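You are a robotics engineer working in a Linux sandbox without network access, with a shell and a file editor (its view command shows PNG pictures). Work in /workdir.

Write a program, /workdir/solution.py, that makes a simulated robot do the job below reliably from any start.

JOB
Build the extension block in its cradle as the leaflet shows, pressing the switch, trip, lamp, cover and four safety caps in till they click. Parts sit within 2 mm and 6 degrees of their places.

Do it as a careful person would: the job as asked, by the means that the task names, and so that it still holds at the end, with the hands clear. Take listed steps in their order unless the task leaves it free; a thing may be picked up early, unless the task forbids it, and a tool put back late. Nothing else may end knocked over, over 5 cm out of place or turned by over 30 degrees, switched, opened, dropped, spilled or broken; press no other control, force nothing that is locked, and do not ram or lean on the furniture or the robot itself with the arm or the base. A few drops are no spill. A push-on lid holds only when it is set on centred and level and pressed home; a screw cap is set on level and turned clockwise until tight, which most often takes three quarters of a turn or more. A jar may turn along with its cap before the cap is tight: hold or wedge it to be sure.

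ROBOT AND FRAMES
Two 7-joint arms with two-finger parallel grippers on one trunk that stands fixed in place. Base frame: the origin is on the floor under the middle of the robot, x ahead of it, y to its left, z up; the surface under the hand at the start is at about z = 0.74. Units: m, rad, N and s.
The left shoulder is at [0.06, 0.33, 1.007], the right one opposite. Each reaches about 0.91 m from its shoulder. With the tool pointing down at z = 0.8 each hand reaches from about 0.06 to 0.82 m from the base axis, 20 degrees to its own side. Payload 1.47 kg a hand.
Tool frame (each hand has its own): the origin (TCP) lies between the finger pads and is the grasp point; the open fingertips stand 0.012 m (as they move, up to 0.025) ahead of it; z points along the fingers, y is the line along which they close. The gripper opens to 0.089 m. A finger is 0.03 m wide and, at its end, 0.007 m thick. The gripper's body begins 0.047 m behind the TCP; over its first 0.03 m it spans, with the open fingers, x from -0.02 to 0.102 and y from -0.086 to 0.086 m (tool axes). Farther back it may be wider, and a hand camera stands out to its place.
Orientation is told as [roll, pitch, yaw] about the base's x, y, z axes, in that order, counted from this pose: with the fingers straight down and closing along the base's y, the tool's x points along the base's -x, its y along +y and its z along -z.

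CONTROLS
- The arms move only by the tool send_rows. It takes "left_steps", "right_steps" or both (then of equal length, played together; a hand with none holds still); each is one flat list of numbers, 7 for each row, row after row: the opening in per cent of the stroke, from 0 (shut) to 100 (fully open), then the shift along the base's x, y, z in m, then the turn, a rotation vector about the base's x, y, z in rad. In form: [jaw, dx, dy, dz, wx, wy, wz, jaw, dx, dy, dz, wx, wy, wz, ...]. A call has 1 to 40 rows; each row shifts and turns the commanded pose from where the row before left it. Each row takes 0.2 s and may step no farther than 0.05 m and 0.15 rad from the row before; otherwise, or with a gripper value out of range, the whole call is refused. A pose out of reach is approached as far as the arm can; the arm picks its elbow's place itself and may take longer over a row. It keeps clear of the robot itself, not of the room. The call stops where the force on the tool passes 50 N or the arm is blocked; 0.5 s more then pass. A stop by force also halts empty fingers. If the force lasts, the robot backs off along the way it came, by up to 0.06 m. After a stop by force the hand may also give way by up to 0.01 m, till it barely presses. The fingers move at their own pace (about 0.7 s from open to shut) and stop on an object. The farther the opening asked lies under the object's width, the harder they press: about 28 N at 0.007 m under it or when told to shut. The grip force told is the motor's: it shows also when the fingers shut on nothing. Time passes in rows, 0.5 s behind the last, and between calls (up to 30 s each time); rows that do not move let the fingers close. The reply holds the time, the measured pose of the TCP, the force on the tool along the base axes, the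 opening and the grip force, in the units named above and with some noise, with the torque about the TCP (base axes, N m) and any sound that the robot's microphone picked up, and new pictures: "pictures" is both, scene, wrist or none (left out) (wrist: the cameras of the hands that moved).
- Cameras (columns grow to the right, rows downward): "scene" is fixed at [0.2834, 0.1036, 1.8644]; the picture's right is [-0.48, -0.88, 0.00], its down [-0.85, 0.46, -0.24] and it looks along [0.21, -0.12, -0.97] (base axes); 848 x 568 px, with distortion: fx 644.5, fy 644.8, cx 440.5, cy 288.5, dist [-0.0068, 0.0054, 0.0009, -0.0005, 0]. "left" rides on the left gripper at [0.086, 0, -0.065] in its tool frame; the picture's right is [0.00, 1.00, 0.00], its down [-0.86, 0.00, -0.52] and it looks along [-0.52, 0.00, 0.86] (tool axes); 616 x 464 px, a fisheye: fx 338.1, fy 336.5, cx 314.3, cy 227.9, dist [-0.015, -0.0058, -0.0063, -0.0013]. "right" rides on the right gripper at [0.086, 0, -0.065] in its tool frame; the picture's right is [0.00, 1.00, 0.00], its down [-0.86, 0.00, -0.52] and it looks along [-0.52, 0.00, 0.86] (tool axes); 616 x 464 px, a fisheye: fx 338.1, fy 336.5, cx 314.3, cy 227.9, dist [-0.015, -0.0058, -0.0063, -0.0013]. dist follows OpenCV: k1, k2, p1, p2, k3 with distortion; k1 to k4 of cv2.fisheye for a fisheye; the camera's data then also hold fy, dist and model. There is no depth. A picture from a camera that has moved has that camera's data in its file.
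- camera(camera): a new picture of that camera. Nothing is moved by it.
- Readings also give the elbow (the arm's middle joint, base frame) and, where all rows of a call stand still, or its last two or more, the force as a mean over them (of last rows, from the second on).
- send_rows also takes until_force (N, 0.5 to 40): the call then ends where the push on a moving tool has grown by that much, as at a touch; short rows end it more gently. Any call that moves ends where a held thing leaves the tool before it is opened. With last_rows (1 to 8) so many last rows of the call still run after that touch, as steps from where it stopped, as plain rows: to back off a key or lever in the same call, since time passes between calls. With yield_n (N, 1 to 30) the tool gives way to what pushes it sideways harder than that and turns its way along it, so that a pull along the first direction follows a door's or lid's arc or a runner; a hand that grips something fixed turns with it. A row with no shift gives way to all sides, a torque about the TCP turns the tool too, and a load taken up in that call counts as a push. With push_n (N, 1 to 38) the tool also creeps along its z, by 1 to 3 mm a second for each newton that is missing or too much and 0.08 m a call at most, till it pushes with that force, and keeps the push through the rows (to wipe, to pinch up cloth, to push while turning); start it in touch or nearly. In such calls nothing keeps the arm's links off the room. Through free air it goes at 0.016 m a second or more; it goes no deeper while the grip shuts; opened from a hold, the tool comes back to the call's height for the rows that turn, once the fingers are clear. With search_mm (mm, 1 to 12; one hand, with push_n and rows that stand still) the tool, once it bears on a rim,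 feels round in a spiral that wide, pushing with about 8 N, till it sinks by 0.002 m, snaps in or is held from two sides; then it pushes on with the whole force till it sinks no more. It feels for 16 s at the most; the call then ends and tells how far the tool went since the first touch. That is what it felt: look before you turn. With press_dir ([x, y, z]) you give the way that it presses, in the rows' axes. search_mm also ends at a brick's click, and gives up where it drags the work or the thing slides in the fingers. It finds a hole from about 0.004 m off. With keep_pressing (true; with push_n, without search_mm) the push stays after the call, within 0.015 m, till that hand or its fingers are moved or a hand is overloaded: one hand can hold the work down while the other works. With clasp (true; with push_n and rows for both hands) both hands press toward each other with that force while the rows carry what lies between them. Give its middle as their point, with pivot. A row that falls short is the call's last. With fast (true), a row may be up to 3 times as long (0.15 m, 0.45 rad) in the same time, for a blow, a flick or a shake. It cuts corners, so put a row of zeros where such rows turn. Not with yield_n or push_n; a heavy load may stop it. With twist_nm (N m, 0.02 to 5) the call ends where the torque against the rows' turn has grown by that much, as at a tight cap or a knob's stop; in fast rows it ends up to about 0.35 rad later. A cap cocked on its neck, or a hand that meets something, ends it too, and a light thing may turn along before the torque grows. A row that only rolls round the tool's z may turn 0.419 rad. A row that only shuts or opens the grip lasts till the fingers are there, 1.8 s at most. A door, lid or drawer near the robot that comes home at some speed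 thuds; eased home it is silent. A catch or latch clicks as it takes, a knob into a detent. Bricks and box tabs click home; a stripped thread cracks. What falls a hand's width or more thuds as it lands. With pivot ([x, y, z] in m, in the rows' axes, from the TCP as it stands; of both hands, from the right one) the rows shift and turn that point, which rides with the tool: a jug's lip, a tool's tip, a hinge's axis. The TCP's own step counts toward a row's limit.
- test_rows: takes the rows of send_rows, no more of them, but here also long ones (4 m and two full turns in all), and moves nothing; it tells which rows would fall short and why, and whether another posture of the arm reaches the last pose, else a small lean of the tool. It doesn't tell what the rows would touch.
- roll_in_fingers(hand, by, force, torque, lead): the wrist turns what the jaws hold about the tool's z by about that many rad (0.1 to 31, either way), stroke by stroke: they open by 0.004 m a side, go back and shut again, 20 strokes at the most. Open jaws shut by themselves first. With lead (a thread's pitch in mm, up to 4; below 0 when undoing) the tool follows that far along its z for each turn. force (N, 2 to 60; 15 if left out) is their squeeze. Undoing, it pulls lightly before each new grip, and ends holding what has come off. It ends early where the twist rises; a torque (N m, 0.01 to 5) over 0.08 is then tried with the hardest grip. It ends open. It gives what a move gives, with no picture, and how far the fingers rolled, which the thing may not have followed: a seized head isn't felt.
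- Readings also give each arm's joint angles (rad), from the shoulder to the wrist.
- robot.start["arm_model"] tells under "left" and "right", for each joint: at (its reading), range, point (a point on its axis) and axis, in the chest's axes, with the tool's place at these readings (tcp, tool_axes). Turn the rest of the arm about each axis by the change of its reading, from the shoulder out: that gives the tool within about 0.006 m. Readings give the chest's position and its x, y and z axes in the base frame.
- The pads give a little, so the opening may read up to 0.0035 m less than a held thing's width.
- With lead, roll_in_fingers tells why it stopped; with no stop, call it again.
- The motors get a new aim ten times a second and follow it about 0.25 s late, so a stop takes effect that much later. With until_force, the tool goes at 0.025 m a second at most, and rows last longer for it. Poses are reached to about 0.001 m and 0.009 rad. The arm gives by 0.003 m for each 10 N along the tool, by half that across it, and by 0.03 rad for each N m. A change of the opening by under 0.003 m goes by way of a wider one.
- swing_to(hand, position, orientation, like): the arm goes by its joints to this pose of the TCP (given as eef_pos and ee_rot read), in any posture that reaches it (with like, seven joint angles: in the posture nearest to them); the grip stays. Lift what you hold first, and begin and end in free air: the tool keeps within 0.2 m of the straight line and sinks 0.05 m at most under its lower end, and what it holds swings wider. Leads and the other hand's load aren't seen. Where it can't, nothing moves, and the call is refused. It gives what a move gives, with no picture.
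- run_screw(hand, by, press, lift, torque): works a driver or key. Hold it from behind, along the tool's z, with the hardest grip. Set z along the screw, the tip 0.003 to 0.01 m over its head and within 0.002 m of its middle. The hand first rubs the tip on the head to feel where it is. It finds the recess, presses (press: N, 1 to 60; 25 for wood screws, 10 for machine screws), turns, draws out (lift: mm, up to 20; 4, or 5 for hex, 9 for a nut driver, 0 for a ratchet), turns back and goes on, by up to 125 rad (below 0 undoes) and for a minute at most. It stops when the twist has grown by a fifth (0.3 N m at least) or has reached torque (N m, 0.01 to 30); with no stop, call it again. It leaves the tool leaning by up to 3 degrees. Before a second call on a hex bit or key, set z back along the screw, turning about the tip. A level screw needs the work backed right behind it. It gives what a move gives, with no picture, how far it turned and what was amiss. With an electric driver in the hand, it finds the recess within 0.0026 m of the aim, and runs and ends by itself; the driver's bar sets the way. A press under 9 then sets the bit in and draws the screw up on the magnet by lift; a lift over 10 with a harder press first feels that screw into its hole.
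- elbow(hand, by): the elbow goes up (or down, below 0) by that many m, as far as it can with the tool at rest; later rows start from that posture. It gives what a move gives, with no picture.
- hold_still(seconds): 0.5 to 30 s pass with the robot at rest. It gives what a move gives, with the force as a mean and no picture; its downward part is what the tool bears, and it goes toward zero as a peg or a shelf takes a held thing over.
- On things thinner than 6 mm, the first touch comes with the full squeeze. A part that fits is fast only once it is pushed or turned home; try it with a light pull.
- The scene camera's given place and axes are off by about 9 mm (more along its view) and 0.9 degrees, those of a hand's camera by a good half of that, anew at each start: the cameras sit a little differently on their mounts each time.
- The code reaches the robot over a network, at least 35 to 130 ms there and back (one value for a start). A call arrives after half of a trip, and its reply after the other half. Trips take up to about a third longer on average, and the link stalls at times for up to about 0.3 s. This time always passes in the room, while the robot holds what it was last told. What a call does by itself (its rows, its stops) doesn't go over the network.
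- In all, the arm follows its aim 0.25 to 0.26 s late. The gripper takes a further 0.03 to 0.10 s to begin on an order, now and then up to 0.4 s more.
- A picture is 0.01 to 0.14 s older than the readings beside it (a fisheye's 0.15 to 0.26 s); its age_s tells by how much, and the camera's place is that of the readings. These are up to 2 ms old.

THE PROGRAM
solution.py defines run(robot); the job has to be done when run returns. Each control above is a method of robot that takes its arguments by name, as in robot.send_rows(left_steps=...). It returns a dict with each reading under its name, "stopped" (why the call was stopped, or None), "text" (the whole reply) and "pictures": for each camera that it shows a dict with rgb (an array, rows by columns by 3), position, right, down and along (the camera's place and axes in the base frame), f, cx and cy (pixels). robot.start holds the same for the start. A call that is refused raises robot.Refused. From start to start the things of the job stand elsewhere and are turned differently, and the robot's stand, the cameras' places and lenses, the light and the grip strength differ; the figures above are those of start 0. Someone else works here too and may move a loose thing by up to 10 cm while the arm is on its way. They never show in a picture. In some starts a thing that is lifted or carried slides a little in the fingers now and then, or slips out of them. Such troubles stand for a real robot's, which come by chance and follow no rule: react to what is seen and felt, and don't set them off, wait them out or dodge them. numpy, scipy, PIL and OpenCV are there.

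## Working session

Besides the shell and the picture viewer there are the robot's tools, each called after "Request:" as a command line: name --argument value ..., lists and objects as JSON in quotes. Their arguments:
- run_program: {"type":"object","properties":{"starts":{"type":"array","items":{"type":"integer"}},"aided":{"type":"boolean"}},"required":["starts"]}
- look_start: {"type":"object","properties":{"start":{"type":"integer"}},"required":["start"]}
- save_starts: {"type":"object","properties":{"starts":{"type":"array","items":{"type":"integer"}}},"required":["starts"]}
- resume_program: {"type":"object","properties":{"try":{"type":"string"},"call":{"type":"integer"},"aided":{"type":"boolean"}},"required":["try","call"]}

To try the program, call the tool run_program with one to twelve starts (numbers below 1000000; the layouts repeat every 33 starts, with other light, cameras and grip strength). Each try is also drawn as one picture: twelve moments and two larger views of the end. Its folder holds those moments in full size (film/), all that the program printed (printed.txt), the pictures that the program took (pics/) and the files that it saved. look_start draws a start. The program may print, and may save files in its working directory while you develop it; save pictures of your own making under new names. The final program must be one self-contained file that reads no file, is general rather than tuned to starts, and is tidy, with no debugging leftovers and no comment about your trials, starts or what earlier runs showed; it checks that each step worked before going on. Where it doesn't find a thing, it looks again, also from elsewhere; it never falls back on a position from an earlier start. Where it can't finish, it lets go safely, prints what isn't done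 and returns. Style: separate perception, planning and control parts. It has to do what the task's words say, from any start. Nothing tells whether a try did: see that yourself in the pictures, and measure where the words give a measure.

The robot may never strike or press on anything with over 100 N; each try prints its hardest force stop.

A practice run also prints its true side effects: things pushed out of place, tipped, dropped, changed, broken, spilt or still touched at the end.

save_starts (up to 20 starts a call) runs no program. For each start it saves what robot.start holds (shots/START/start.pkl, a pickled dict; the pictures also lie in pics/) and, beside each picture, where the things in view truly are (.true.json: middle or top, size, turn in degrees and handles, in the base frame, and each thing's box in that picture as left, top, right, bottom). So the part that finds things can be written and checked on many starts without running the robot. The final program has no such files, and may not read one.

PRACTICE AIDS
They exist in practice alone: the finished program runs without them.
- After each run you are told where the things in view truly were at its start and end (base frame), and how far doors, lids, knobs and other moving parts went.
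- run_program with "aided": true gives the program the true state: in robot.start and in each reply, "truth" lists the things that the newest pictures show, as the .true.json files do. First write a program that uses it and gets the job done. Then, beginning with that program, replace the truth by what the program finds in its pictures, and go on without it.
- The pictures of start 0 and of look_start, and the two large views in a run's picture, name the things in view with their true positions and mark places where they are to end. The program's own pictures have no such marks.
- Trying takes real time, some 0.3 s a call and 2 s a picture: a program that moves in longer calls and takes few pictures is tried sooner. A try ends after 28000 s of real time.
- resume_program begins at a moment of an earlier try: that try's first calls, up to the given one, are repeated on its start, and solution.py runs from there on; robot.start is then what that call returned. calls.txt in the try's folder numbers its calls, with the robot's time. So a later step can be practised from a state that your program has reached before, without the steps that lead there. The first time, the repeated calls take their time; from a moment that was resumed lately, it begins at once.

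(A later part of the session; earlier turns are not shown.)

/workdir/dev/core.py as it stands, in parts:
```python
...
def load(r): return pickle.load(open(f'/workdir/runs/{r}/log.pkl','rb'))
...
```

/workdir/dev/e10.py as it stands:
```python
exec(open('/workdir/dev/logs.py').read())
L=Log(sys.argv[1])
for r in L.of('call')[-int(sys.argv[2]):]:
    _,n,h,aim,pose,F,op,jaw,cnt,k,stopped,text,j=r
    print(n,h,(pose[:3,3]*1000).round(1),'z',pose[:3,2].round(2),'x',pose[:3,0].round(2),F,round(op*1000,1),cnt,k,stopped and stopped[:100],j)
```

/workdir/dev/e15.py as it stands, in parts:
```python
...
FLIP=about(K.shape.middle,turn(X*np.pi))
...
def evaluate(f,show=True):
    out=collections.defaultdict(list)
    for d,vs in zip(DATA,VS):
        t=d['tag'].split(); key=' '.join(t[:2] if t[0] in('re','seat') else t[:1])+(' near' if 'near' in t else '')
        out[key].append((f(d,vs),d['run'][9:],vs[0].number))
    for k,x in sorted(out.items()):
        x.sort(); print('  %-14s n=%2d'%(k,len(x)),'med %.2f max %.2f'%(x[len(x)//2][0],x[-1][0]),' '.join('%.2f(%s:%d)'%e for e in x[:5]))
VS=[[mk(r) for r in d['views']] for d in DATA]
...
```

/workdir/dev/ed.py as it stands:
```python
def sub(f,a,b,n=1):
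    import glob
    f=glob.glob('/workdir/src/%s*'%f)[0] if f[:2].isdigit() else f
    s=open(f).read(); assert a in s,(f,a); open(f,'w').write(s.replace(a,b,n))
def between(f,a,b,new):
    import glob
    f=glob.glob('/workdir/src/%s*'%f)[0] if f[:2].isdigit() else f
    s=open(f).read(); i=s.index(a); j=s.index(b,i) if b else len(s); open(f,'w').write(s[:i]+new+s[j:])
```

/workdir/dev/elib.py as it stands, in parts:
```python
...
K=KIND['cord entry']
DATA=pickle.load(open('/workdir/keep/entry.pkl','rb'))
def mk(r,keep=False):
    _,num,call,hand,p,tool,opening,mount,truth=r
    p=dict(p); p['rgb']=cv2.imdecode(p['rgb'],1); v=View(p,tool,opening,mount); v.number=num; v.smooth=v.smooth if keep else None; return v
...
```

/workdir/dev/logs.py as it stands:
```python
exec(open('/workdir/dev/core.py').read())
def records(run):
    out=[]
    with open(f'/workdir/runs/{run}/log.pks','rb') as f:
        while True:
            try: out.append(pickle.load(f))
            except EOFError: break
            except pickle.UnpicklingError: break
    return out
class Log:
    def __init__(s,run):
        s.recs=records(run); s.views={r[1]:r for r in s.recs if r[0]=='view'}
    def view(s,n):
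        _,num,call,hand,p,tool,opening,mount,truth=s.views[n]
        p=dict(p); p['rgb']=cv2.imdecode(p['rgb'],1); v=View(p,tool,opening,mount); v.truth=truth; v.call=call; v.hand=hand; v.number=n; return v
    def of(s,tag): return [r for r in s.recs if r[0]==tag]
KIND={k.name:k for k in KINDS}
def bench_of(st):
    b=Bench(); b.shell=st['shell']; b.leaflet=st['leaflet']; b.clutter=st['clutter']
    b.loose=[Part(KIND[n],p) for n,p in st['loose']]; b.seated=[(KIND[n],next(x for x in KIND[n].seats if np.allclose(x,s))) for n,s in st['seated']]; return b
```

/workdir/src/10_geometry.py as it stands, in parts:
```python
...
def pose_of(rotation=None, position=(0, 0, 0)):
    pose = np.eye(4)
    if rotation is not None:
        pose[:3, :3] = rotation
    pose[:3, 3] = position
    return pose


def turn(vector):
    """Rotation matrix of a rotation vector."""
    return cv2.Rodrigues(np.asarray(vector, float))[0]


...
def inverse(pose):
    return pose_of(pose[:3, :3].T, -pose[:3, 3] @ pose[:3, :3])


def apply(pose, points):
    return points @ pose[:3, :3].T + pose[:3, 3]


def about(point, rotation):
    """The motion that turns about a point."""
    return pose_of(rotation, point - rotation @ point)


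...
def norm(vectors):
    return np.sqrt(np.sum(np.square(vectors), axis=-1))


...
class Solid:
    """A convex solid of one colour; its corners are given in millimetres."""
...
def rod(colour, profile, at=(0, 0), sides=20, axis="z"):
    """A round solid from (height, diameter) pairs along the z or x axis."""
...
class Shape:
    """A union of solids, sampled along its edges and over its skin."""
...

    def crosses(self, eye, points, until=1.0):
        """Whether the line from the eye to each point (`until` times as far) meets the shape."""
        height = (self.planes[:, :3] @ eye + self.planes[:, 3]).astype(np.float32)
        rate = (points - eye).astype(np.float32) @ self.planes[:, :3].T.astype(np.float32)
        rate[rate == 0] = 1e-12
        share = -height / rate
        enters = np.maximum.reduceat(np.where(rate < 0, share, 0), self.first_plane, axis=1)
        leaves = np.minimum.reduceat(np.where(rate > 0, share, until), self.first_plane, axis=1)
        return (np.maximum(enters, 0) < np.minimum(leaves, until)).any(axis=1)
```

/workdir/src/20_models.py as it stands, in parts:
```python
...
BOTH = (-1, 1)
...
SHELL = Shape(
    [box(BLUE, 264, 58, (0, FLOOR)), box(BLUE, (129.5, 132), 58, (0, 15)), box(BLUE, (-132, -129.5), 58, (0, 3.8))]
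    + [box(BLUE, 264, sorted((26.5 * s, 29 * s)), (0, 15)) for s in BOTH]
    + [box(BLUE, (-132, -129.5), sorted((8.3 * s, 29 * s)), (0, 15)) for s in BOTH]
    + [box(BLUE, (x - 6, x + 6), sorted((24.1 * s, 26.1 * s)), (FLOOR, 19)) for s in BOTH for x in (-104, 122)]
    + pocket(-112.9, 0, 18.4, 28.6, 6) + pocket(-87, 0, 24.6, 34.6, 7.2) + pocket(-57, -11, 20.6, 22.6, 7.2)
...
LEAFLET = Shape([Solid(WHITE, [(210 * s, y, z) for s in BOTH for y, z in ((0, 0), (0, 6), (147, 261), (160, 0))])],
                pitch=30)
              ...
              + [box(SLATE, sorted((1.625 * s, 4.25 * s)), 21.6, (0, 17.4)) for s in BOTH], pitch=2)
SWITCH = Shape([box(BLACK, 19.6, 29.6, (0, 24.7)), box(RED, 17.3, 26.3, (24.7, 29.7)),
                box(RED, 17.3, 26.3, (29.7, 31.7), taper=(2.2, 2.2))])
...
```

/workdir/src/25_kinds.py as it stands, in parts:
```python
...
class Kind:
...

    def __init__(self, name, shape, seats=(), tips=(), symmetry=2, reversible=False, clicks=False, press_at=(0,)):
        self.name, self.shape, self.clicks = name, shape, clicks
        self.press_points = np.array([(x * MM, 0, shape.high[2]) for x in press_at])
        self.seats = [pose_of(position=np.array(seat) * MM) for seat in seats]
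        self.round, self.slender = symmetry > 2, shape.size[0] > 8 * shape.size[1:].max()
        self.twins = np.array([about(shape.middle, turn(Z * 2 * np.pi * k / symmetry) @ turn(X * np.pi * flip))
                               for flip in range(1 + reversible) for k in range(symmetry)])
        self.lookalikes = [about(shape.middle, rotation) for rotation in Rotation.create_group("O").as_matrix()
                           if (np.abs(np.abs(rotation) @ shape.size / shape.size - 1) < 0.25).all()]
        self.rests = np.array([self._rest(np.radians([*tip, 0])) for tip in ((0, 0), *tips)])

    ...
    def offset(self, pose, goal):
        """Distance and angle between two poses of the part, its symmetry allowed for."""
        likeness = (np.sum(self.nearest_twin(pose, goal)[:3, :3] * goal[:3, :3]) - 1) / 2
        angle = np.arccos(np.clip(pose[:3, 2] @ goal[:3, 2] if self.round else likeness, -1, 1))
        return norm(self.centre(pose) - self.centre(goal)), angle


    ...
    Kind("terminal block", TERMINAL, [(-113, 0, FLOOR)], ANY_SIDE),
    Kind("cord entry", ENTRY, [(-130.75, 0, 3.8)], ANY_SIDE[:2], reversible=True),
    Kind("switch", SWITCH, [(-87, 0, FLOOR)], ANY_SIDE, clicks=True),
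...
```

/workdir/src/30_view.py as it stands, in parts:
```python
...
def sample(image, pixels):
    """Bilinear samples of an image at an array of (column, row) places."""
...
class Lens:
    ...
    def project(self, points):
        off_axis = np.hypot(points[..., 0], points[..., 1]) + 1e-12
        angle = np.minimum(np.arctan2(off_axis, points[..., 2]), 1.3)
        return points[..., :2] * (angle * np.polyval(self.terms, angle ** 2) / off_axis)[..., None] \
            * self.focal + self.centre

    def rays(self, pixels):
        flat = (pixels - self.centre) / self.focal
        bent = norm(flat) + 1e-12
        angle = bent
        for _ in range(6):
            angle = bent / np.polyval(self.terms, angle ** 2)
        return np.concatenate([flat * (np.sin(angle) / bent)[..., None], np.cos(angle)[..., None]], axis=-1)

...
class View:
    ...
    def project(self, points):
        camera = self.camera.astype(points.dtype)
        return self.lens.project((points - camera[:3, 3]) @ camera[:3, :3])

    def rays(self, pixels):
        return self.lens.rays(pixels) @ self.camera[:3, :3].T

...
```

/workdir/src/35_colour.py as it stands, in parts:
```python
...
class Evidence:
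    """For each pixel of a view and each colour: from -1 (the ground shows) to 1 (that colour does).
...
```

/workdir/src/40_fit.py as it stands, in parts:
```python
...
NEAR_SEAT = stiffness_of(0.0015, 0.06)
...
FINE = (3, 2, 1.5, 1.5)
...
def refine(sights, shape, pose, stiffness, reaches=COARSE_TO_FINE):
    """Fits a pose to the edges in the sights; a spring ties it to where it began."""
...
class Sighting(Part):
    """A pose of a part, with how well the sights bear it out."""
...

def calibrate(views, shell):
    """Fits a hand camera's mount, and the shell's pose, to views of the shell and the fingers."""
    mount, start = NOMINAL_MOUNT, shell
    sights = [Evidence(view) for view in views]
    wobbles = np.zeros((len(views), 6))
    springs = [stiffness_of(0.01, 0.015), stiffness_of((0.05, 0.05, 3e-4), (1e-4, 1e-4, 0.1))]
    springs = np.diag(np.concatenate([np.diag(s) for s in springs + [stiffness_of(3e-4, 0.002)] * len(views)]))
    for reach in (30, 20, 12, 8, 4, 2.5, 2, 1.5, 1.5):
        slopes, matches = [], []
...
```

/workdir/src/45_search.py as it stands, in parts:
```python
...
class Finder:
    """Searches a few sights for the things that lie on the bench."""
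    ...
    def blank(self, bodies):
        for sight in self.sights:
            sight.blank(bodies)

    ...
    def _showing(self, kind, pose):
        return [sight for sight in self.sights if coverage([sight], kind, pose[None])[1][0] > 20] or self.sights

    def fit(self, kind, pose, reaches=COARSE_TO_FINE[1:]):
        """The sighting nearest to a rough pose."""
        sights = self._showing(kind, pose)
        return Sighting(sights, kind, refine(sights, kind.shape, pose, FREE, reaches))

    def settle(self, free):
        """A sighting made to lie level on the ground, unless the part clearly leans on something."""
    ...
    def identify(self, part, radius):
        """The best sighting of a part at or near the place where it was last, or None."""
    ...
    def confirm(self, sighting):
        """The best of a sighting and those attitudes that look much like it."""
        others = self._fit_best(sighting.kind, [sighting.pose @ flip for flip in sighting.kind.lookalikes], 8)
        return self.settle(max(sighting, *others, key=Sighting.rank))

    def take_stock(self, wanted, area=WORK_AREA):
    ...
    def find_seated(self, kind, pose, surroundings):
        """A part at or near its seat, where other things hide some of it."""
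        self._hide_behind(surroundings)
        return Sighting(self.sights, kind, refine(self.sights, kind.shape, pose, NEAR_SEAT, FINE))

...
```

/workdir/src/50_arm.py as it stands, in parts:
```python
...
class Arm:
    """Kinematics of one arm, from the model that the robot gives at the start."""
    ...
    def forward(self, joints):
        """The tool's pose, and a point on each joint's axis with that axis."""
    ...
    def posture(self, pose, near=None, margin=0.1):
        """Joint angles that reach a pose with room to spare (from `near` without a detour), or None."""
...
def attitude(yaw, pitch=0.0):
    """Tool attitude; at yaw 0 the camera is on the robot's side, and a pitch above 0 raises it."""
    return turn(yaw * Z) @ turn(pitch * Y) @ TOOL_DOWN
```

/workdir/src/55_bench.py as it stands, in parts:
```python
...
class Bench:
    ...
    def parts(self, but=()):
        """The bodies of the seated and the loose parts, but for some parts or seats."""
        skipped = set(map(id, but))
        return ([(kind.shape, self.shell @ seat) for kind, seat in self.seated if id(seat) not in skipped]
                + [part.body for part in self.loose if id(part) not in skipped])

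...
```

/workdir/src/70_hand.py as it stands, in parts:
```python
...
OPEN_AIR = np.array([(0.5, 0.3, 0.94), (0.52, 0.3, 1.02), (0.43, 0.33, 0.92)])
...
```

```bash
cd /workdir && cat > /tmp/p1.py <<'E'
exec(open('/workdir/dev/ed.py').read())
between('10','    def crosses(self','',
'''    def _cuts(self, eye, points, until):
        """How far along the line from the eye to each point it cuts each plane, and enters and leaves each solid."""
        height = (self.planes[:, :3] @ eye + self.planes[:, 3]).astype(np.float32)
        rate = (points - eye).astype(np.float32) @ self.planes[:, :3].T.astype(np.float32)
        rate[rate == 0] = 1e-12
        share = -height / rate
        enters = np.maximum.reduceat(np.where(rate < 0, share, 0), self.first_plane, axis=1)
        leaves = np.minimum.reduceat(np.where(rate > 0, share, until), self.first_plane, axis=1)
        return share, np.maximum(enters, 0), np.minimum(leaves, until)

    def crosses(self, eye, points, until=1.0):
        """Whether the line from the eye to each point (`until` times as far) meets the shape."""
        _, enters, leaves = self._cuts(eye, points, until)
        return (enters < leaves).any(axis=1)

    def faces_met(self, eye, points):
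        """The number of the face that the line from the eye to each point meets first, or -1."""
        share, enters, leaves = self._cuts(eye, points, 1.0)
        first = np.where(enters < leaves, enters, np.inf).min(axis=1)
        return np.where(np.isfinite(first), np.argmax(np.abs(share - first[:, None]) < 1e-6, axis=1), -1)


''')
sub('20','SWITCH = Shape(','''# The cord entry in detail: the bevels that lead it into its slot are all that tells its foot from its head.
ENTRY_DETAIL = Shape(
    [Solid(SLATE, [(x * s, y * t, z) for s in BOTH for t in BOTH
                   for x, y, z in ((0.25, 6, -0.2), (1.72, 7.6, 1.3), (1.72, 7.6, 17.6))]),
     rod(HOLE, [(-4.3, 8), (4.3, 8)], at=(0, 8.7), sides=16, axis="x")]
    + [Solid(SLATE, [(x * s, y * t, z) for inner, y, z in ((3.1, 9.35, -0.2), (1.72, 10.9, 1.9), (1.72, 10.9, 17.6))
                     for x in (inner, 4.25) for t in BOTH]) for s in BOTH])
SWITCH = Shape(''')
sub('25','symmetry=2, reversible=False, clicks=False, press_at=(0,)):\n        self.name, self.shape, self.clicks = name, shape, clicks',
 'symmetry=2, detail=None, clicks=False, press_at=(0,)):\n        self.name, self.shape, self.detail, self.clicks = name, shape, detail, clicks')
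sub('25','''        self.twins = np.array([about(shape.middle, turn(Z * 2 * np.pi * k / symmetry) @ turn(X * np.pi * flip))
                               for flip in range(1 + reversible) for k in range(symmetry)])''',
'''        self.twins = np.array([about(shape.middle, turn(Z * 2 * np.pi * k / symmetry)) for k in range(symmetry)])''')
sub('25','ANY_SIDE[:2], reversible=True)','ANY_SIDE, detail=ENTRY_DETAIL)')
sub('40','def calibrate(','''def face_layers(view, shape, pose, pixels):
    """For the background and each face that shows in a patch of pixels: its share of each pixel, blur and all."""
    fine = pixels[0, 0] + (np.indices(3 * np.array(pixels.shape[1::-1])).T - 1) / 3
    back = inverse(pose)
    faces = shape.faces_met(apply(back, view.eye), apply(back, view.eye + view.rays(fine).reshape(-1, 3)))
    return [cv2.GaussianBlur(np.float32(faces == face).reshape(fine.shape[:2]), (0, 0), 3)[1::3, 1::3]
            for face in np.unique(faces)]


def shaded(layers, patch):
    """A drawing in which each layer has the colour that the patch shows in it nearby."""
    drawing = 0
    for layer in layers:
        pure = layer ** 4 + 1e-12
        share = layer / cv2.GaussianBlur(pure, (0, 0), 4)
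        drawing += share[..., None] * cv2.GaussianBlur(pure[..., None] * patch, (0, 0), 4)
    return drawing


def shading_misfit(sight, shape, pose):
    """How much the picture of a small thing differs from a drawing of it, once the two are lined up."""
    view, centre = sight.view, apply(pose, shape.middle)
    half = int(min(60, 0.55 * norm(shape.size) * view.lens.focal[0] / norm(centre - view.eye)))
    places = np.mgrid[-half:half, -half:half, 1:2].T[0]
    pixels = np.round(view.project(centre)) + places[..., :2]
    layers = face_layers(view, shape, pose, pixels)
    counted = (sample(np.float32(sight.open), pixels) == 1) & (layers[0] < 0.999)
    for _ in range(3):
        patch = cv2.GaussianBlur(sample(np.float32(view.rgb), pixels), (0, 0), 0.6)
        drawing = shaded(layers, patch)
        warps = [slope[..., None] * places[:, :, None] for slope in np.gradient(drawing, axis=(1, 0))]
        slopes = np.concatenate([*warps, cv2.Laplacian(drawing, -1)[..., None]], axis=-1)[counted].reshape(-1, 7)
        misses = (drawing - patch)[counted].ravel()
        step = np.linalg.solve(slopes.T @ slopes + np.eye(7), slopes.T @ misses)
        pixels += 1.5 * places @ step[:6].reshape(2, 3).T
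    return np.sum(np.square(misses - slopes @ step)) + 1000


def calibrate(''')
sub('45','''        return self.settle(max(sighting, *others, key=Sighting.rank))
''','''        return self.orient(self.settle(max(sighting, *others, key=Sighting.rank)))

    def orient(self, sighting):
        """Turns a sighting end over end if the small details of its part speak for that; upright is the likelier."""
        kind, pose = sighting.kind, sighting.pose
        if kind.detail:
            sights, turned = self._showing(kind, pose), pose @ about(kind.shape.middle, turn(np.pi * X))
            odds = [shading_misfit(s, kind.detail, pose) / shading_misfit(s, kind.detail, turned) for s in sights]
            if np.mean(np.log(odds)) > 0.15 * pose[2, 2]:
                sighting.pose = turned
        return sighting
''')
sub('45','''        return Sighting(self.sights, kind, refine(self.sights, kind.shape, pose, NEAR_SEAT, FINE))''',
'''        return self.orient(Sighting(self.sights, kind, refine(self.sights, kind.shape, pose, NEAR_SEAT, FINE)))''')
E
python /tmp/p1.py; grep -n "twins" src/*.py | cut -c1-170; cat > dev/e18.py <<'E'
__name__='x'; exec(open('/workdir/dev/e15.py').read())
class S_: pass
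for d,vs in zip(DATA,VS):
    d['sights']=[]
    for r,v in zip(d['views'],vs):
        e=Evidence(mk(r,True),d['st']['shell']); s=S_(); s.view=v; s.open=e.open; d['sights'].append(s)
def f(d,vs): return np.mean([np.log(shading_misfit(s,K.detail,d['pose']@FLIP)/shading_misfit(s,K.detail,d['pose'])) for s in d['sights']])
t=time.time(); evaluate(f); print(time.time()-t)
E
python dev/e18.py
```

```text
src/25_kinds.py:17:        self.twins = np.array([about(shape.middle, turn(Z * 2 * np.pi * k / symmetry)) for k in range(symmetry)])
src/25_kinds.py:57:        rests = (self.rests[:, None] @ self.twins).reshape(-1, 4, 4)
src/25_kinds.py:68:        twins = pose @ self.twins
src/25_kinds.py:69:        return twins[np.argmax(np.sum(twins[:, :3, :3] * goal[:3, :3], axis=(1, 2)))]
src/45_search.py:229:        return max(pose @ SHELL_KIND.twins,
src/65_plans.py:84:        options, centre = [(twin, 0) for twin in pose @ kind.twins[:3 if kind.round else 1]], kind.centre(pose)
src/65_plans.py:149:        return Station(self, relief, grasps, self.bench.shell @ seat @ kind.twins, 0.38, grasps.weakness / 2)
src/65_plans.py:214:        rests = (kind.rests[:, None] @ kind.twins[::max(1, len(kind.twins) // 4)]).reshape(-1, 4, 4)
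  down           n=24 med 1.20 max 1.58 0.80(11:41) 0.85(11:39) 0.92(2:41) 0.93(25:39) 0.94(25:41)
  flat           n=48 med 0.44 max 0.76 0.13(3:57) 0.17(3:55) 0.23(18:29) 0.23(18:27) 0.27(11:31)
  re down        n= 8 med 1.16 max 2.01 0.03(2:43) 0.81(11:43) 0.93(25:43) 1.05(6:43) 1.16(18:41)
  re flat        n=16 med 0.48 max 0.84 -0.12(18:31) 0.22(3:61) 0.23(6:33) 0.23(11:33) 0.31(25:61)
  re seat        n= 3 med 0.65 max 0.97 0.31(25:78) 0.65(3:79) 0.97(2:78)
  re side        n= 8 med 0.41 max 1.76 -0.10(22:51) 0.08(18:49) 0.12(6:51) 0.23(11:51) 0.41(3:51)
  re start       n= 8 med 0.03 max 0.69 -0.16(22:23) -0.07(2:23) 0.00(25:23) 0.00(14:23) 0.03(11:23)
  seat down      n= 6 med 0.93 max 1.00 0.62(2:74) 0.81(25:74) 0.84(25:76) 0.93(3:75) 0.97(2:76)
  seat down near n= 3 med 0.67 max 0.80 0.57(2:73) 0.67(25:73) 0.80(3:74)
  seat up        n= 6 med 0.51 max 0.65 0.36(25:83) 0.38(25:85) 0.50(3:84) 0.51(2:85) 0.58(3:86)
  seat up near   n= 3 med 0.19 max 0.25 0.10(2:82) 0.19(25:82) 0.25(3:83)
  side           n=24 med 0.56 max 0.95 0.27(2:49) 0.35(6:47) 0.37(11:45) 0.37(6:49) 0.39(18:43)
  start          n=16 med 0.68 max 1.02 0.18(25:21) 0.20(25:19) 0.23(2:19) 0.28(2:21) 0.43(6:21)
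26.149569988250732
```

```bash
cd /workdir && sed -i 's/> 0.15 \* pose\[2, 2\]/> 0.25 * pose[2, 2]/' src/45_search.py && cat > dev/e19.py <<'E'
exec(open('/workdir/dev/elib.py').read())
runs=sorted({d['run'] for d in DATA})[int(sys.argv[1])::2]; n=bad=0; t=time.time(); FLIP=about(K.shape.middle,turn(X*np.pi))
for k,d in enumerate(DATA):
    if d['run'] not in runs: continue
    b=bench_of(d['st']); part=next(p for p in b.loose if p.kind is K)
    f=Finder([Evidence(mk(r,True),b.shell) for r in d['views']],b.shell)
    if 'near' in d['tag']:
        r=f.find_seated(K,b.shell@K.seats[0],[(SHELL,b.shell)])
    else:
        f.blank([(LEAFLET,b.leaflet),*b.parts(but=[part])])
        if d['tag'].startswith('re'): f=Finder(last.sights+f.sights,b.shell); r=f.confirm(f.fit(K,d['pose'],FINE))
        else:
            part.pose=d['pose']@FLIP if k%2 else d['pose']; r=f.identify(part,0.04); last=f
    o=K.offset(r.pose,d['pose']) if r else (9,9); n+=1
    if o[0]>0.001 or o[1]>0.08: bad+=1; print(d['run'],d['tag'],[v[1] for v in d['views']],'%.1f mm %.0f deg'%(o[0]*1000,np.degrees(o[1])),flush=True)
print(n,bad,time.time()-t)
E
python dev/e19.py 0 > /tmp/a.txt 2>&1 & python dev/e19.py 1; wait; cat /tmp/a.txt
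```

```text
035_start14 flat pad [63, 64] 1.1 mm 5 deg
035_start2 flat pad [67, 68] 1.2 mm 2 deg
035_start25 flat pad [67, 68] 1.4 mm 3 deg
035_start25 seat up near [82] 1.1 mm 1 deg
98 4 58.25079607963562
035_start3 flat pad [67, 68] 1.8 mm 9 deg
75 1 45.918612003326416
```

```bash
cd /workdir && cat src/55_bench.py src/60_grasps.py dev/resume.py; python dev/e10.py 035_start22 24 | head -14 | cut -c1-230
```

```text
# ======================================================================================
# Planning: the bench as far as it is known, and where there is room on it
# ======================================================================================

LEAST_SPARE = 0.004


class Bench:
    """All that has been found so far."""

    def __init__(self):
        self.shell = self.leaflet = None
        self.loose, self.seated, self.last_seen = [], [], {}
        self.clutter = np.empty((0, 3))

    def parts(self, but=()):
        """The bodies of the seated and the loose parts, but for some parts or seats."""
        skipped = set(map(id, but))
        return ([(kind.shape, self.shell @ seat) for kind, seat in self.seated if id(seat) not in skipped]
                + [part.body for part in self.loose if id(part) not in skipped])

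    @property
    def covered(self):
        return any(kind is COVER_KIND for kind, _ in self.seated)

    def on_block(self):
        """The loose parts that lie in the shell or on it."""
        return [part for part in self.loose
                if SHELL_BULK.solids[0].covers(apply(inverse(self.shell) @ part.pose, part.kind.shape.corners)).any()]

    def seat(self, part, seat):
        self.loose.remove(part)
        self.seated.append((part.kind, seat))

    def unseat(self, kind, seat):
        self.seated = [entry for entry in self.seated if entry[1] is not seat]
        self.loose.append(Part(kind, self.shell @ seat))

    def relief(self, but=(), also=()):
        fixtures = (BOARD, self.shell), (SHELL, self.shell), (LEAFLET, self.leaflet)
        return Relief([body for body in fixtures if body[1] is not None] + self.parts(but) + list(also), self.clutter)

    def lose(self, part):
        """A part no longer lies where it did."""
        self.loose.remove(part)
        self.last_seen[part.kind] = part.centre

    def missing(self):
        """The kinds of the parts whose places are not known."""
        known = [kind for kind, _ in self.seated] + [part.kind for part in self.loose]
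        return [kind for kind in KINDS for _ in kind.seats[known.count(kind):]]


def jaw_clouds(cloud, openings, leads):
    """Points of both fingers or knuckles in the tool frame, for each of many openings."""
    one = cloud + np.stack([0 * openings, openings / 2, leads], axis=-1)[:, None]
    return np.concatenate([one, one * (-1, -1, 1)], axis=1).astype(np.float32)


def hand_cloud(opening, load=None):
    """Points all over a gripper and what it holds, in the tool frame."""
    bodies = gripper(np.eye(4), opening) + ([load.body] if load else [])
    return np.vstack([apply(pose, shape.cloud) for shape, pose in bodies])


class Relief:
    """The height of the bench at every millimetre, with margins of several widths round all things."""

    def __init__(self, bodies=(), clutter=np.empty((0, 3)), floor=TABLE_TOP):
        self.heights = np.full(np.round(np.ptp(WORK_AREA, axis=0) / MM).astype(int), floor, np.float32)
        for shape, pose in bodies:
            for solid in shape.solids:
                self._add(solid, pose)
        self.tight = self._grown(1, 0.7)
        np.maximum.at(self.heights, self.cells(clutter), clutter[:, 2])
        self.snug, self.roomy, self.wide = self._grown(3, 1.2), self._grown(6, 2), self._grown(8, 6)

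    def cells(self, points):
        cells = ((points[..., :2] - np.float32(WORK_AREA[0])) / MM + 0.5).astype(np.int32)
        return tuple(cells[..., k].clip(0, self.heights.shape[k] - 1) for k in range(2))

    def _add(self, solid, pose):
        rows, columns = self.cells(apply(pose, solid.corners))
        window = np.s_[rows.min():rows.max() + 1, columns.min():columns.max() + 1]
        x, y = (low + cells * MM for low, cells in zip(WORK_AREA[0], np.ogrid[window]))
        top, bottom = np.inf, -np.inf
        for a, b, c, d in solid.planes @ inverse(pose):
            if c > -1e-7:
                top = np.minimum(top, -(a * x + b * y + d) / max(c, 1e-7))
            else:
                bottom = np.maximum(bottom, -(a * x + b * y + d) / c)
        self.heights[window] = np.maximum(self.heights[window], np.where(top >= bottom, top, 0))

    def _grown(self, aside, above):
        return cv2.dilate(self.heights, np.ones((2 * aside + 1, 2 * aside + 1), np.uint8)) + np.float32(above * MM)

    def _depths(self, tools, clouds, *layers):
        """How far the clouds at each pose reach down into each layer."""
        points = apply_all(tools.astype(np.float32), clouds.astype(np.float32))
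        cells = self.cells(points)
        return [(layer[cells] - points[..., 2]).max(axis=1) for layer in layers]

    def lift(self, tools, cloud, aside=25, above=15):
        """How much higher each pose has to be for a cloud to pass well clear of everything."""
        return self._depths(tools, cloud, self._grown(aside, above))[0]

    def crowding(self, tools, widths, spare=LEAST_SPARE):
        """How tight the room is at each pose for jaws that open so much wider; infinite where they would touch."""
        costs = np.zeros(len(tools))
        openings = widths + spare
        leads = np.maximum(fingertip_lead(widths), fingertip_lead(openings))
        for finger, knuckle, palm in ((FINGER_BULK.corners, KNUCKLE.corners, PALM.corners),
                                      (FINGER_BULK.cloud, KNUCKLE.cloud, PALM.cloud)):
            free = np.flatnonzero(np.isfinite(costs))
            for some in np.array_split(free, len(free) * len(finger) // 50000 + 1):
                fingers, knuckles = (jaw_clouds(cloud, openings[some], leads[some]) for cloud in (finger, knuckle))
                tight, snug, roomy = self._depths(tools[some], fingers, self.tight, self.snug, self.roomy)
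                grazing, near = self._depths(tools[some], knuckles, self.snug, self.wide)
                body, = self._depths(tools[some], palm, self.wide)
                tightness = 4 * tight.clip(0) / MM + 1.5 * (snug > 0) + 0.7 * (roomy > 0) + 0.4 * near.clip(0) / MM
                costs[some] = np.where(np.max([tight - MM, grazing, body], axis=0) > 0, np.inf, tightness)
        return costs

    def slides(self, shape, start, end, shifts):
        """Those of the shifts for which a thing has a free way from its pose, and room in the pose in which it ends."""
        core = shape.middle + (shape.cloud[::4] - shape.middle) * (1 - 0.003 / shape.size)
        for pose, share in [(end, 1), *((start, share) for share in np.linspace(0.04, 0.96, 24))]:
            poses = shifted(np.repeat(pose[None], len(shifts), axis=0), share * shifts)
            shifts = shifts[self._depths(poses, core, self.heights)[0] < 0.002]
        return shifts

    def free_spots(self, kind, rest, near):
        """For each of a dozen headings, the roomiest pose on the mat near a point."""
        room = MM * cv2.distanceTransform((self.heights < TABLE_TOP + MM).astype(np.uint8), cv2.DIST_L2, 3)
        places = np.mgrid[0.34:0.5:0.015, -0.3:0.3:0.015, TABLE_TOP:1].reshape(3, -1).T
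        spots = []
        for pose in turned_copies(rest, 12):
            rooms = room[self.cells(apply(pose, kind.shape.cloud[::5]) + places[:, None])].min(axis=1)
            best = np.argmax(np.minimum(rooms, 0.06) - 0.15 * norm(places[:, :2] - near) - (rooms < 0.012))
            if rooms[best] >= 0.012:
                spots.append(shifted(pose, places[best]))
        return spots


# ======================================================================================
# Planning: ways to hold a part
# ======================================================================================

STROKE = 0.089
STANDOFF = 0.035


class Grasps:
    """Tool poses in a part's frame, each with the width between the pads and the weakness of the hold."""

    def __init__(self, rows):
        self.poses, self.widths, self.weakness = map(np.array, zip(*rows))

    def boxes(self, chosen):
        """Middles and half sizes of boxes round all that the gripper sweeps as it comes in and shuts."""
        widths = self.widths[chosen]
        shift = np.stack([0 * widths, widths / 2, fingertip_lead(widths)], axis=-1)
        corners = [(np.array([shape.low, shape.high + LEAST_SPARE * Y]) + shift[:, None]) * (1, side, 1)
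                   for shape in (FINGER, KNUCKLE) for side in BOTH]
        corners += [np.array([s.corners.min(axis=0), s.corners.max(axis=0)]) + 0 * shift[:, None] for s in PALM.solids]
        corners = np.stack(corners, axis=1)
        corners[:, :, 0, 2] -= STANDOFF
        return corners.mean(axis=2), np.ptp(corners, axis=2) / 2

    def gaps(self, first, second):
        """The least gap between two grippers, for pairs of grasps."""
        poses, boxes, gaps = (self.poses[first], self.poses[second]), (self.boxes(first), self.boxes(second)), []
        for k in range(2):
            relative = np.linalg.solve(poses[k], poses[1 - k])
            middles = apply_all(relative, boxes[1 - k][0])
            halves = boxes[1 - k][1] @ np.abs(np.swapaxes(relative[:, :3, :3], 1, 2))
            own_middles, own_halves = (values[:, :, None] for values in boxes[k])
            gaps.append((np.abs(own_middles - middles[:, None]) - own_halves - halves[:, None]).max(axis=-1))
        return np.maximum(gaps[0], np.swapaxes(gaps[1], 1, 2)).min(axis=(1, 2))


def pinches(points, offset):
    """The sound pinches of points (tool axes, from the part's middle) with the pads' middle at that x."""
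    half_pad = FINGER.solids[0].corners[:, 0].max()
    near = points[np.abs(points[:, 0] - offset) < half_pad + 0.0025]
    if len(near) == 0:
        return
    for tip in near[:, 2].min() + np.array([3, 4, 5, 6.5, 8, 10, 12, 14, 17, 20, 24]) * MM:
        if tip > min(near[:, 2].max() + 0.003, points[:, 2].min() + 0.06):
            break
        between = near[near[:, 2] < tip + 0.0015]
        faces = between[:, 1].min(), between[:, 1].max()
        inset = np.minimum(tip - between[:, 2], half_pad - np.abs(between[:, 0] - offset))
        touching = [(inset > 0) & (np.abs(between[:, 1] - face) < 0.45 * MM) for face in faces]
        if not all(side.any() for side in touching) or faces[1] - faces[0] > STROKE - 0.012:
            continue
        low = np.max([between[side, ::2].min(axis=0) for side in touching], axis=0)
        high = np.min([between[side, ::2].max(axis=0) for side in touching], axis=0)
        opposed = ((between[:, ::2] > low - 1.5 * MM) & (between[:, ::2] < high + 1.5 * MM)).all(axis=1)
        bite = min(inset[side & opposed].max(initial=0) for side in touching)
        if bite > 0.002:
            middle, patch = (low + high) / 2, np.clip(norm(high - low), 0.003, 0.012)
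            pivoting = 0.008 / max(norm(high - low), 0.004) + norm(middle) / 3 / patch
            yield tip, faces, pivoting + (0.0045 / bite) ** 2 + abs(middle[0] - offset) / 0.02


@functools.cache
def grasps_of(kind):
    """Pinches across each axis of a part, from every side, with the camera either way round."""
    shape, rows = kind.shape, []
    for closing, angle in itertools.product((X, Y, Z), np.arange(24) * np.pi / 12):
        ahead = turn(closing * angle) @ perpendicular(closing)
        axes = pose_of(np.transpose([np.cross(closing, ahead), closing, ahead]), shape.middle)
        points = apply(inverse(axes), shape.cloud)
        step = 0.01 if np.ptp(points[:, 0]) > 0.08 else 0.006
        count = int((np.abs(points[:, 0]).max() + 0.011) / step)
        for offset in np.arange(-count, count + 1) * step:
            for tip, (left, right), weakness in pinches(points, offset):
                origin = offset, (left + right) / 2, tip - fingertip_lead(right - left)
                rows += [(axes @ pose_of(np.diag([s, s, 1.0]), origin), right - left, weakness) for s in BOTH]
    return Grasps(rows)




def _resumed(robot, run, record):
    """A Job in the state that an earlier run had at an identify record (first view number)."""
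    import types
    recs = []
    with open(f'/workdir/runs/{run}/log.pks', 'rb') as f:
        try:
            while True: recs.append(_pk.load(f))
        except EOFError: pass
    now, first = robot.start, _pk.load(open('/workdir/shots/%s/start.pkl' % (int(run.split('start')[1])), 'rb'))
    proxy = types.SimpleNamespace(start=first, Refused=robot.Refused, **{k: getattr(robot, k) for k in ('send_rows', 'test_rows', 'swing_to', 'hold_still', 'camera')})
    job = Job(proxy); job.link.readings = now; _S['job'] = job; _S['truth'] = now.get('truth')
    for hand, mount in zip(job.hands, [r for r in recs if r[0] == 'survey'][0][2]):
        hand.mount, hand.aim, hand.jaw = mount, hand.pose, hand.opening
    st = [r for r in recs if r[0] == 'identify' and r[1][0] == record][0][5]; K = {k.name: k for k in KINDS}; b = job.bench
    b.shell, b.leaflet, b.clutter = st['shell'], st['leaflet'], st['clutter']
    b.loose = [Part(K[n], p) for n, p in st['loose']]
    b.seated = [(K[n], next(x for x in K[n].seats if np.allclose(x, s))) for n, s in st['seated']]
    _dump('survey', _state(b), [h.mount for h in job.hands])
    return job
151 0 [398.4  26.1 807.7] z [ 0. -0. -1.] x [-0.94  0.34 -0.  ] [-0.4 -0.2  0.3] 88.8 0 {} None [-0.298  0.41   1.037  2.269 -0.541  0.726 -2.363]
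152 0 [393.9  41.2 808.2] z [-0. -0. -1.] x [-0.58 -0.82  0.  ] [ 0.6 -0.5 -0.6] 88.8 12 {} None [-0.124  0.255  0.831  2.337 -0.305  0.653 -1.25 ]
153 0 [394.1  41.1 808.2] z [-0. -0. -1.] x [-0.58 -0.82  0.  ] [1.1 0.2 0.5] 88.8 2 {'pictures': 'wrist'} None [-0.126  0.257  0.831  2.335 -0.305  0.653 -1.251]
153 0 [394.1  41.1 808.2] z [-0. -0. -1.] x [-0.58 -0.82  0.  ] [1.1 0.2 0.5] 88.8 0 {} None [-0.126  0.257  0.831  2.335 -0.305  0.653 -1.251]
154 0 [335.4  29.4 795. ] z [ 0.7  -0.   -0.71] x [-0.71  0.   -0.7 ] [-0.3  0.2  0. ] 29.6 13 {} None [ 0.288  0.138  0.77   2.615 -1.639  0.74  -0.641]
155 0 [335.2  29.7 794.8] z [ 0.7  -0.   -0.71] x [-0.71  0.   -0.7 ] [ 0.4 -0.1 -0.1] 29.6 2 {'pictures': 'wrist'} None [ 0.288  0.138  0.77   2.615 -1.639  0.74  -0.642]
156 0 [359.8  30.4 768.8] z [ 0.71 -0.   -0.71] x [-0.71 -0.   -0.71] [-0.9  0.   0.5] 29.6 9 {'until_force': 5} None [ 0.284  0.288  0.709  2.559 -1.801  0.806 -0.567]
157 0 [359.3  30.3 768.3] z [ 0.71 -0.   -0.71] x [-0.71 -0.   -0.71] [-0.6 -0.1  0.4] 29.6 6 {'until_force': 2.5} stopped in row 3 (left hand): the force on the tool changed by as much as was asked; the commanded p [ 0.286  0.29 
158 0 [359.3  30.5 768.5] z [ 0.71 -0.   -0.71] x [-0.71 -0.   -0.71] [0.6 0.7 1.5] 18.1 1 {} None [ 0.286  0.29   0.709  2.559 -1.801  0.808 -0.565]
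159 0 [359.8  30.4 782.8] z [ 0.7  -0.   -0.71] x [-0.71  0.   -0.7 ] [-0.1 -0.5  0.1] 18.1 1 {} None [ 0.272  0.225  0.721  2.569 -1.752  0.766 -0.611]
160 0 [498.9 301.5 940. ] z [ 0.71 -0.   -0.71] x [-0.71  0.   -0.71] [-0.2 -0.2 -1.1] 18.1 9 {} None [-0.279 -0.232  0.148  2.496 -2.229 -0.157 -0.977]
160 0 [498.9 301.5 940. ] z [ 0.71 -0.   -0.71] x [-0.71  0.   -0.71] [-0.2 -0.2 -1.1] 18.1 0 {} None [-0.279 -0.232  0.148  2.496 -2.229 -0.157 -0.977]
161 0 [ 519.6  299.5 1018.9] z [ 0.  0. -1.] x [-1.  0.  0.] [ 0.3 -0.1 -1.1] 18.1 9 {} None [-2.416 -0.845  1.751  1.29  -2.313 -1.627 -0.52 ]
162 0 [ 519.5  299.8 1019.4] z [ 0. -0. -1.] x [-1.  0. -0.] [ 0.4 -0.2 -0.9] 18.1 1 {} None [-2.414 -0.843  1.749  1.293 -2.313 -1.625 -0.522]
```

```bash
cd /workdir && ls shots | head -50 | tr '\n' ' '; cat > dev/e20.py <<'E'
exec(open('/workdir/dev/logs.py').read())
st=pickle.load(open('/workdir/shots/22/start.pkl','rb')); arm=Arm(st,'left'); print(arm.limits.T)
goal=pose_of(attitude(np.pi),OPEN_AIR[0]); q1=arm.posture(goal); print(q1)
for q0 in ([-0.279,-0.232,0.148,2.496,-2.229,-0.157,-0.977],[-2.416,-0.845,1.751,1.29,-2.313,-1.627,-0.52]):
    for s in np.linspace(0,1,9):
        q=np.array(q0)+s*(q1-q0); T,pts,_=arm.forward(q); print(s,T[:3,3],T[:3,2],'elbow',pts[3])
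E
python dev/e20.py; grep -h "unwind\|unwound" runs/03[0-1]_*/trace.txt runs/035_*/trace.txt | cut -c1-100 | head -60; grep -c "swing_to was" runs/0{2,3}*/trace.txt | grep -v ":0"
```

```text
0 1 10 11 12 13 14 15 16 17 18 19 2 20 21 22 23 24 25 26 27 28 29 3 30 31 32 33 34 35 36 37 38 39 4 5 6 7 8 9 [[-3.054 -2.025 -3.054  0.45  -3.054 -1.658 -3.054]
 [ 3.054  2.059  3.054  3.159  3.054  3.107  3.054]]
[ 0.068 -0.064  0.     2.194  0.     1.012  0.068]
0.0 [0.498 0.301 0.939] [ 0.704 -0.005 -0.71 ] elbow [0.046 0.318 1.304]
0.125 [0.544 0.311 0.971] [ 0.771  0.091 -0.63 ] elbow [0.051 0.321 1.304]
0.25 [0.575 0.331 0.995] [ 0.776  0.212 -0.594] elbow [0.057 0.323 1.305]
0.375 [0.589 0.356 1.007] [ 0.721  0.325 -0.611] elbow [0.063 0.325 1.305]
0.5 [0.589 0.377 1.005] [ 0.617  0.4   -0.677] elbow [0.069 0.327 1.305]
0.625 [0.577 0.386 0.991] [ 0.477  0.412 -0.776] elbow [0.075 0.328 1.304]
0.75 [0.555 0.377 0.971] [ 0.318  0.347 -0.883] elbow [0.081 0.328 1.304]
0.875 [0.528 0.348 0.951] [ 0.154  0.205 -0.967] elbow [0.087 0.328 1.303]
1.0 [0.5  0.3  0.94] [ 0.  0. -1.] elbow [0.093 0.328 1.303]
0.0 [0.519 0.3   1.019] [-0.001 -0.001 -1.   ] elbow [0.263 0.219 1.194]
0.125 [0.592 0.213 1.09 ] [ 0.508 -0.132 -0.851] elbow [0.206 0.187 1.223]
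0.25 [0.631 0.147 1.218] [ 0.842 -0.266 -0.469] elbow [0.146 0.179 1.248]
0.375 [0.633 0.147 1.356] [ 0.971 -0.23  -0.058] elbow [0.095 0.193 1.269]
0.5 [0.626 0.222 1.436] [ 0.99  -0.003  0.139] elbow [0.059 0.223 1.285]
0.625 [0.636 0.323 1.407] [ 0.967  0.255 -0.007] elbow [0.043 0.261 1.296]
0.75 [0.644 0.384 1.272] [ 0.843  0.346 -0.413] elbow [0.047 0.296 1.302]
0.875 [0.606 0.369 1.091] [ 0.515  0.223 -0.828] elbow [0.066 0.32  1.304]
1.0 [0.5  0.3  0.94] [ 0.  0. -1.] elbow [0.093 0.328 1.303]
  20    48   unwind left [ 2.2  0.6 -2.8  2.5  0.2  1.2 -2.7]
  22    54   unwound left [ 0.1 -0.1 -0.1  2.2 -0.   1.   0.1]
  26    64   unwind right [ 2.5 -0.9 -2.   1.2 -0.8  1.5 -2.3]
  28    70   unwound right [ 0.1 -0.1 -0.1  2.2 -0.   1.   0.1]
 476  1254   unwind right [ 3.1 -1.1 -1.9  1.4 -1.1  1.3 -2. ]
 479  1261   unwound right [ 0.1 -0.1 -0.   2.2  0.   1.   0.1]
  20    48   unwind left [ 2.2  0.6 -2.8  2.5  0.2  1.2 -2.7]
  22    53   unwound left [ 0.1 -0.1 -0.   2.2 -0.   1.   0.1]
  42   128   unwind right [ 2.2  0.6 -2.8  2.5  0.2  1.2 -2.7]
  44   134   unwound right [ 0.3 -0.1 -0.2  2.2 -0.   1.   0.1]
 183   485   unwind right [ 2.2 -0.6 -1.7  2.5  0.4  0.1 -1.7]
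 185   491   unwound right [ 0.1 -0.1 -0.   2.2  0.   1.   0.1]
 311   778   unwind left [-2.3  1.2  2.2  2.4 -0.9  1.7 -1.7]
 313   784   unwound left [-0.  -0.1  0.1  2.2  0.   1.   0.1]
 438  1144   unwind left [ 2.5 -1.  -1.7  2.1 -1.1  1.2 -2. ]
 441  1161   unwound left [ 0.2 -0.1 -0.1  2.2 -0.   1.   0.1]
 472  1248   unwind right [ 2.6 -1.2 -1.6  1.9 -1.2  1.4 -2.1]
 475  1264   unwound right [ 0.1 -0.1 -0.   2.2  0.   1.   0.1]
 519  1386   unwind left [-2.3  1.2  2.2  2.4 -0.9  1.7 -1.6]
 521  1392   unwound left [ 0.  -0.1  0.   2.2  0.   1.   0.1]
 572  1510   unwind right [-2.2  1.4  2.2  2.4 -1.   1.8 -1.6]
 574  1516   unwound right [ 0.  -0.1  0.   2.2 -0.   1.   0.1]
   2     5   unwind left [ 2.1 -0.6 -2.   1.8 -0.3  1.5 -2.5]
   4    10   unwound left [ 0.1 -0.1 -0.1  2.2 -0.   1.   0.1]
 281   757   unwind left [-1.6 -1.2  2.   1.3  1.   1.2  1.5]
 284   764   unwound left [ 0.  -0.1  0.   2.2  0.   1.   0.1]
 407  1052   unwind left [-1.5 -1.1  2.   1.6  1.3  0.9  1.7]
 411  1060   unwound left [ 0.  -0.1  0.   1.9 -0.   1.2  0.1]
  20    46   unwind left [ 2.2  0.6 -2.8  2.5  0.2  1.2 -2.7]
  22    52   unwound left [ 0.3 -0.1 -0.2  2.2 -0.   1.   0.1]
 264   701   unwind left [ 2.   0.9 -1.2  2.3 -0.5  0.   1.7]
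 267   709   unwound left [ 0.1 -0.1 -0.1  2.2 -0.   1.   0.1]
 340   887   unwind left [-1.3 -0.1  2.   2.3  0.1  0.8 -2.8]
 343   904   unwound left [-0.  -0.1  0.1  2.2  0.   1.   0.1]
  20    46   unwind left [ 2.2  0.6 -2.8  2.5  0.2  1.2 -2.7]
  22    52   unwound left [ 0.2 -0.1 -0.1  2.2 -0.   1.   0.1]
  26    62   unwind right [ 2.5 -0.9 -2.   1.3 -0.8  1.5 -2.3]
  28    68   unwound right [ 0.1 -0.1 -0.1  2.2 -0.   1.   0.1]
  65   188   unwind right [ 2.7 -1.  -2.1  1.5 -1.2  1.  -2.1]
  67   193   unwound right [ 0.1 -0.1 -0.   2.2 -0.   1.   0.1]
  20    49   unwind left [ 2.2  0.6 -2.8  2.5  0.2  1.2 -2.7]
  22    56   unwound left [ 0.1 -0.1 -0.1  2.2  0.   1.   0.1]
  26    66   unwind right [ 2.5 -0.9 -2.   1.2 -0.8  1.5 -2.3]
  28    71   unwound right [ 0.1 -0.1 -0.1  2.2 -0.   1.   0.1]
 211   537   unwind right [-2.4  1.1  2.2  2.4 -0.8  1.5 -1.8]
 213   542   unwound right [-0.1 -0.1  0.2  2.2  0.   1.   0.1]
 496  1312   unwind right [-0.2  0.4  0.5  2.2 -2.   0.3 -2.7]
 500  1329   unwound right [ 0.1 -0.1 -0.1  2.2 -0.   1.   0.1]
  20    49   unwind left [ 2.2  0.6 -2.8  2.5  0.2  1.2 -2.7]
  22    56   unwound left [ 0.1 -0.1 -0.   2.2  0.   1.   0.1]
  42   132   unwind right [ 2.2  0.6 -2.8  2.5  0.2  1.2 -2.7]
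  44   139   unwound right [ 0.1 -0.1  0.   2.2 -0.   1.   0.1]
  65   196   unwind right [ 2.   0.6 -2.7  2.5  0.3  1.2 -2.7]
  67   201   unwound right [ 0.1 -0.1 -0.   2.2  0.   1.   0.1]
 134   394   unwind left [-2.3  1.2  2.2  2.4 -0.9  1.6 -1.7]
 136   400   unwound left [ 0.  -0.1  0.   2.2  0.   1.   0.1]
 137   404   unwind right [-0.8 -0.5  0.2  2.5  0.1  1.2 -2.6]
 139   412   unwound right [-0.1 -0.1  0.2  2.2  0.   1.   0.1]
 179   511   unwind right [-1.5 -1.1  2.2  1.2  0.6  1.1  1.1]
 181   517   unwound right [ 0.1 -0.1 -0.   2.2  0.   1.   0.1]
runs/020_start31/trace.txt:9
runs/025_start11/trace.txt:11
runs/025_start5/trace.txt:2
runs/028_start40/trace.txt:6
runs/028_start44/trace.txt:3
runs/029_start46/trace.txt:9
runs/035_start22/trace.txt:27
```

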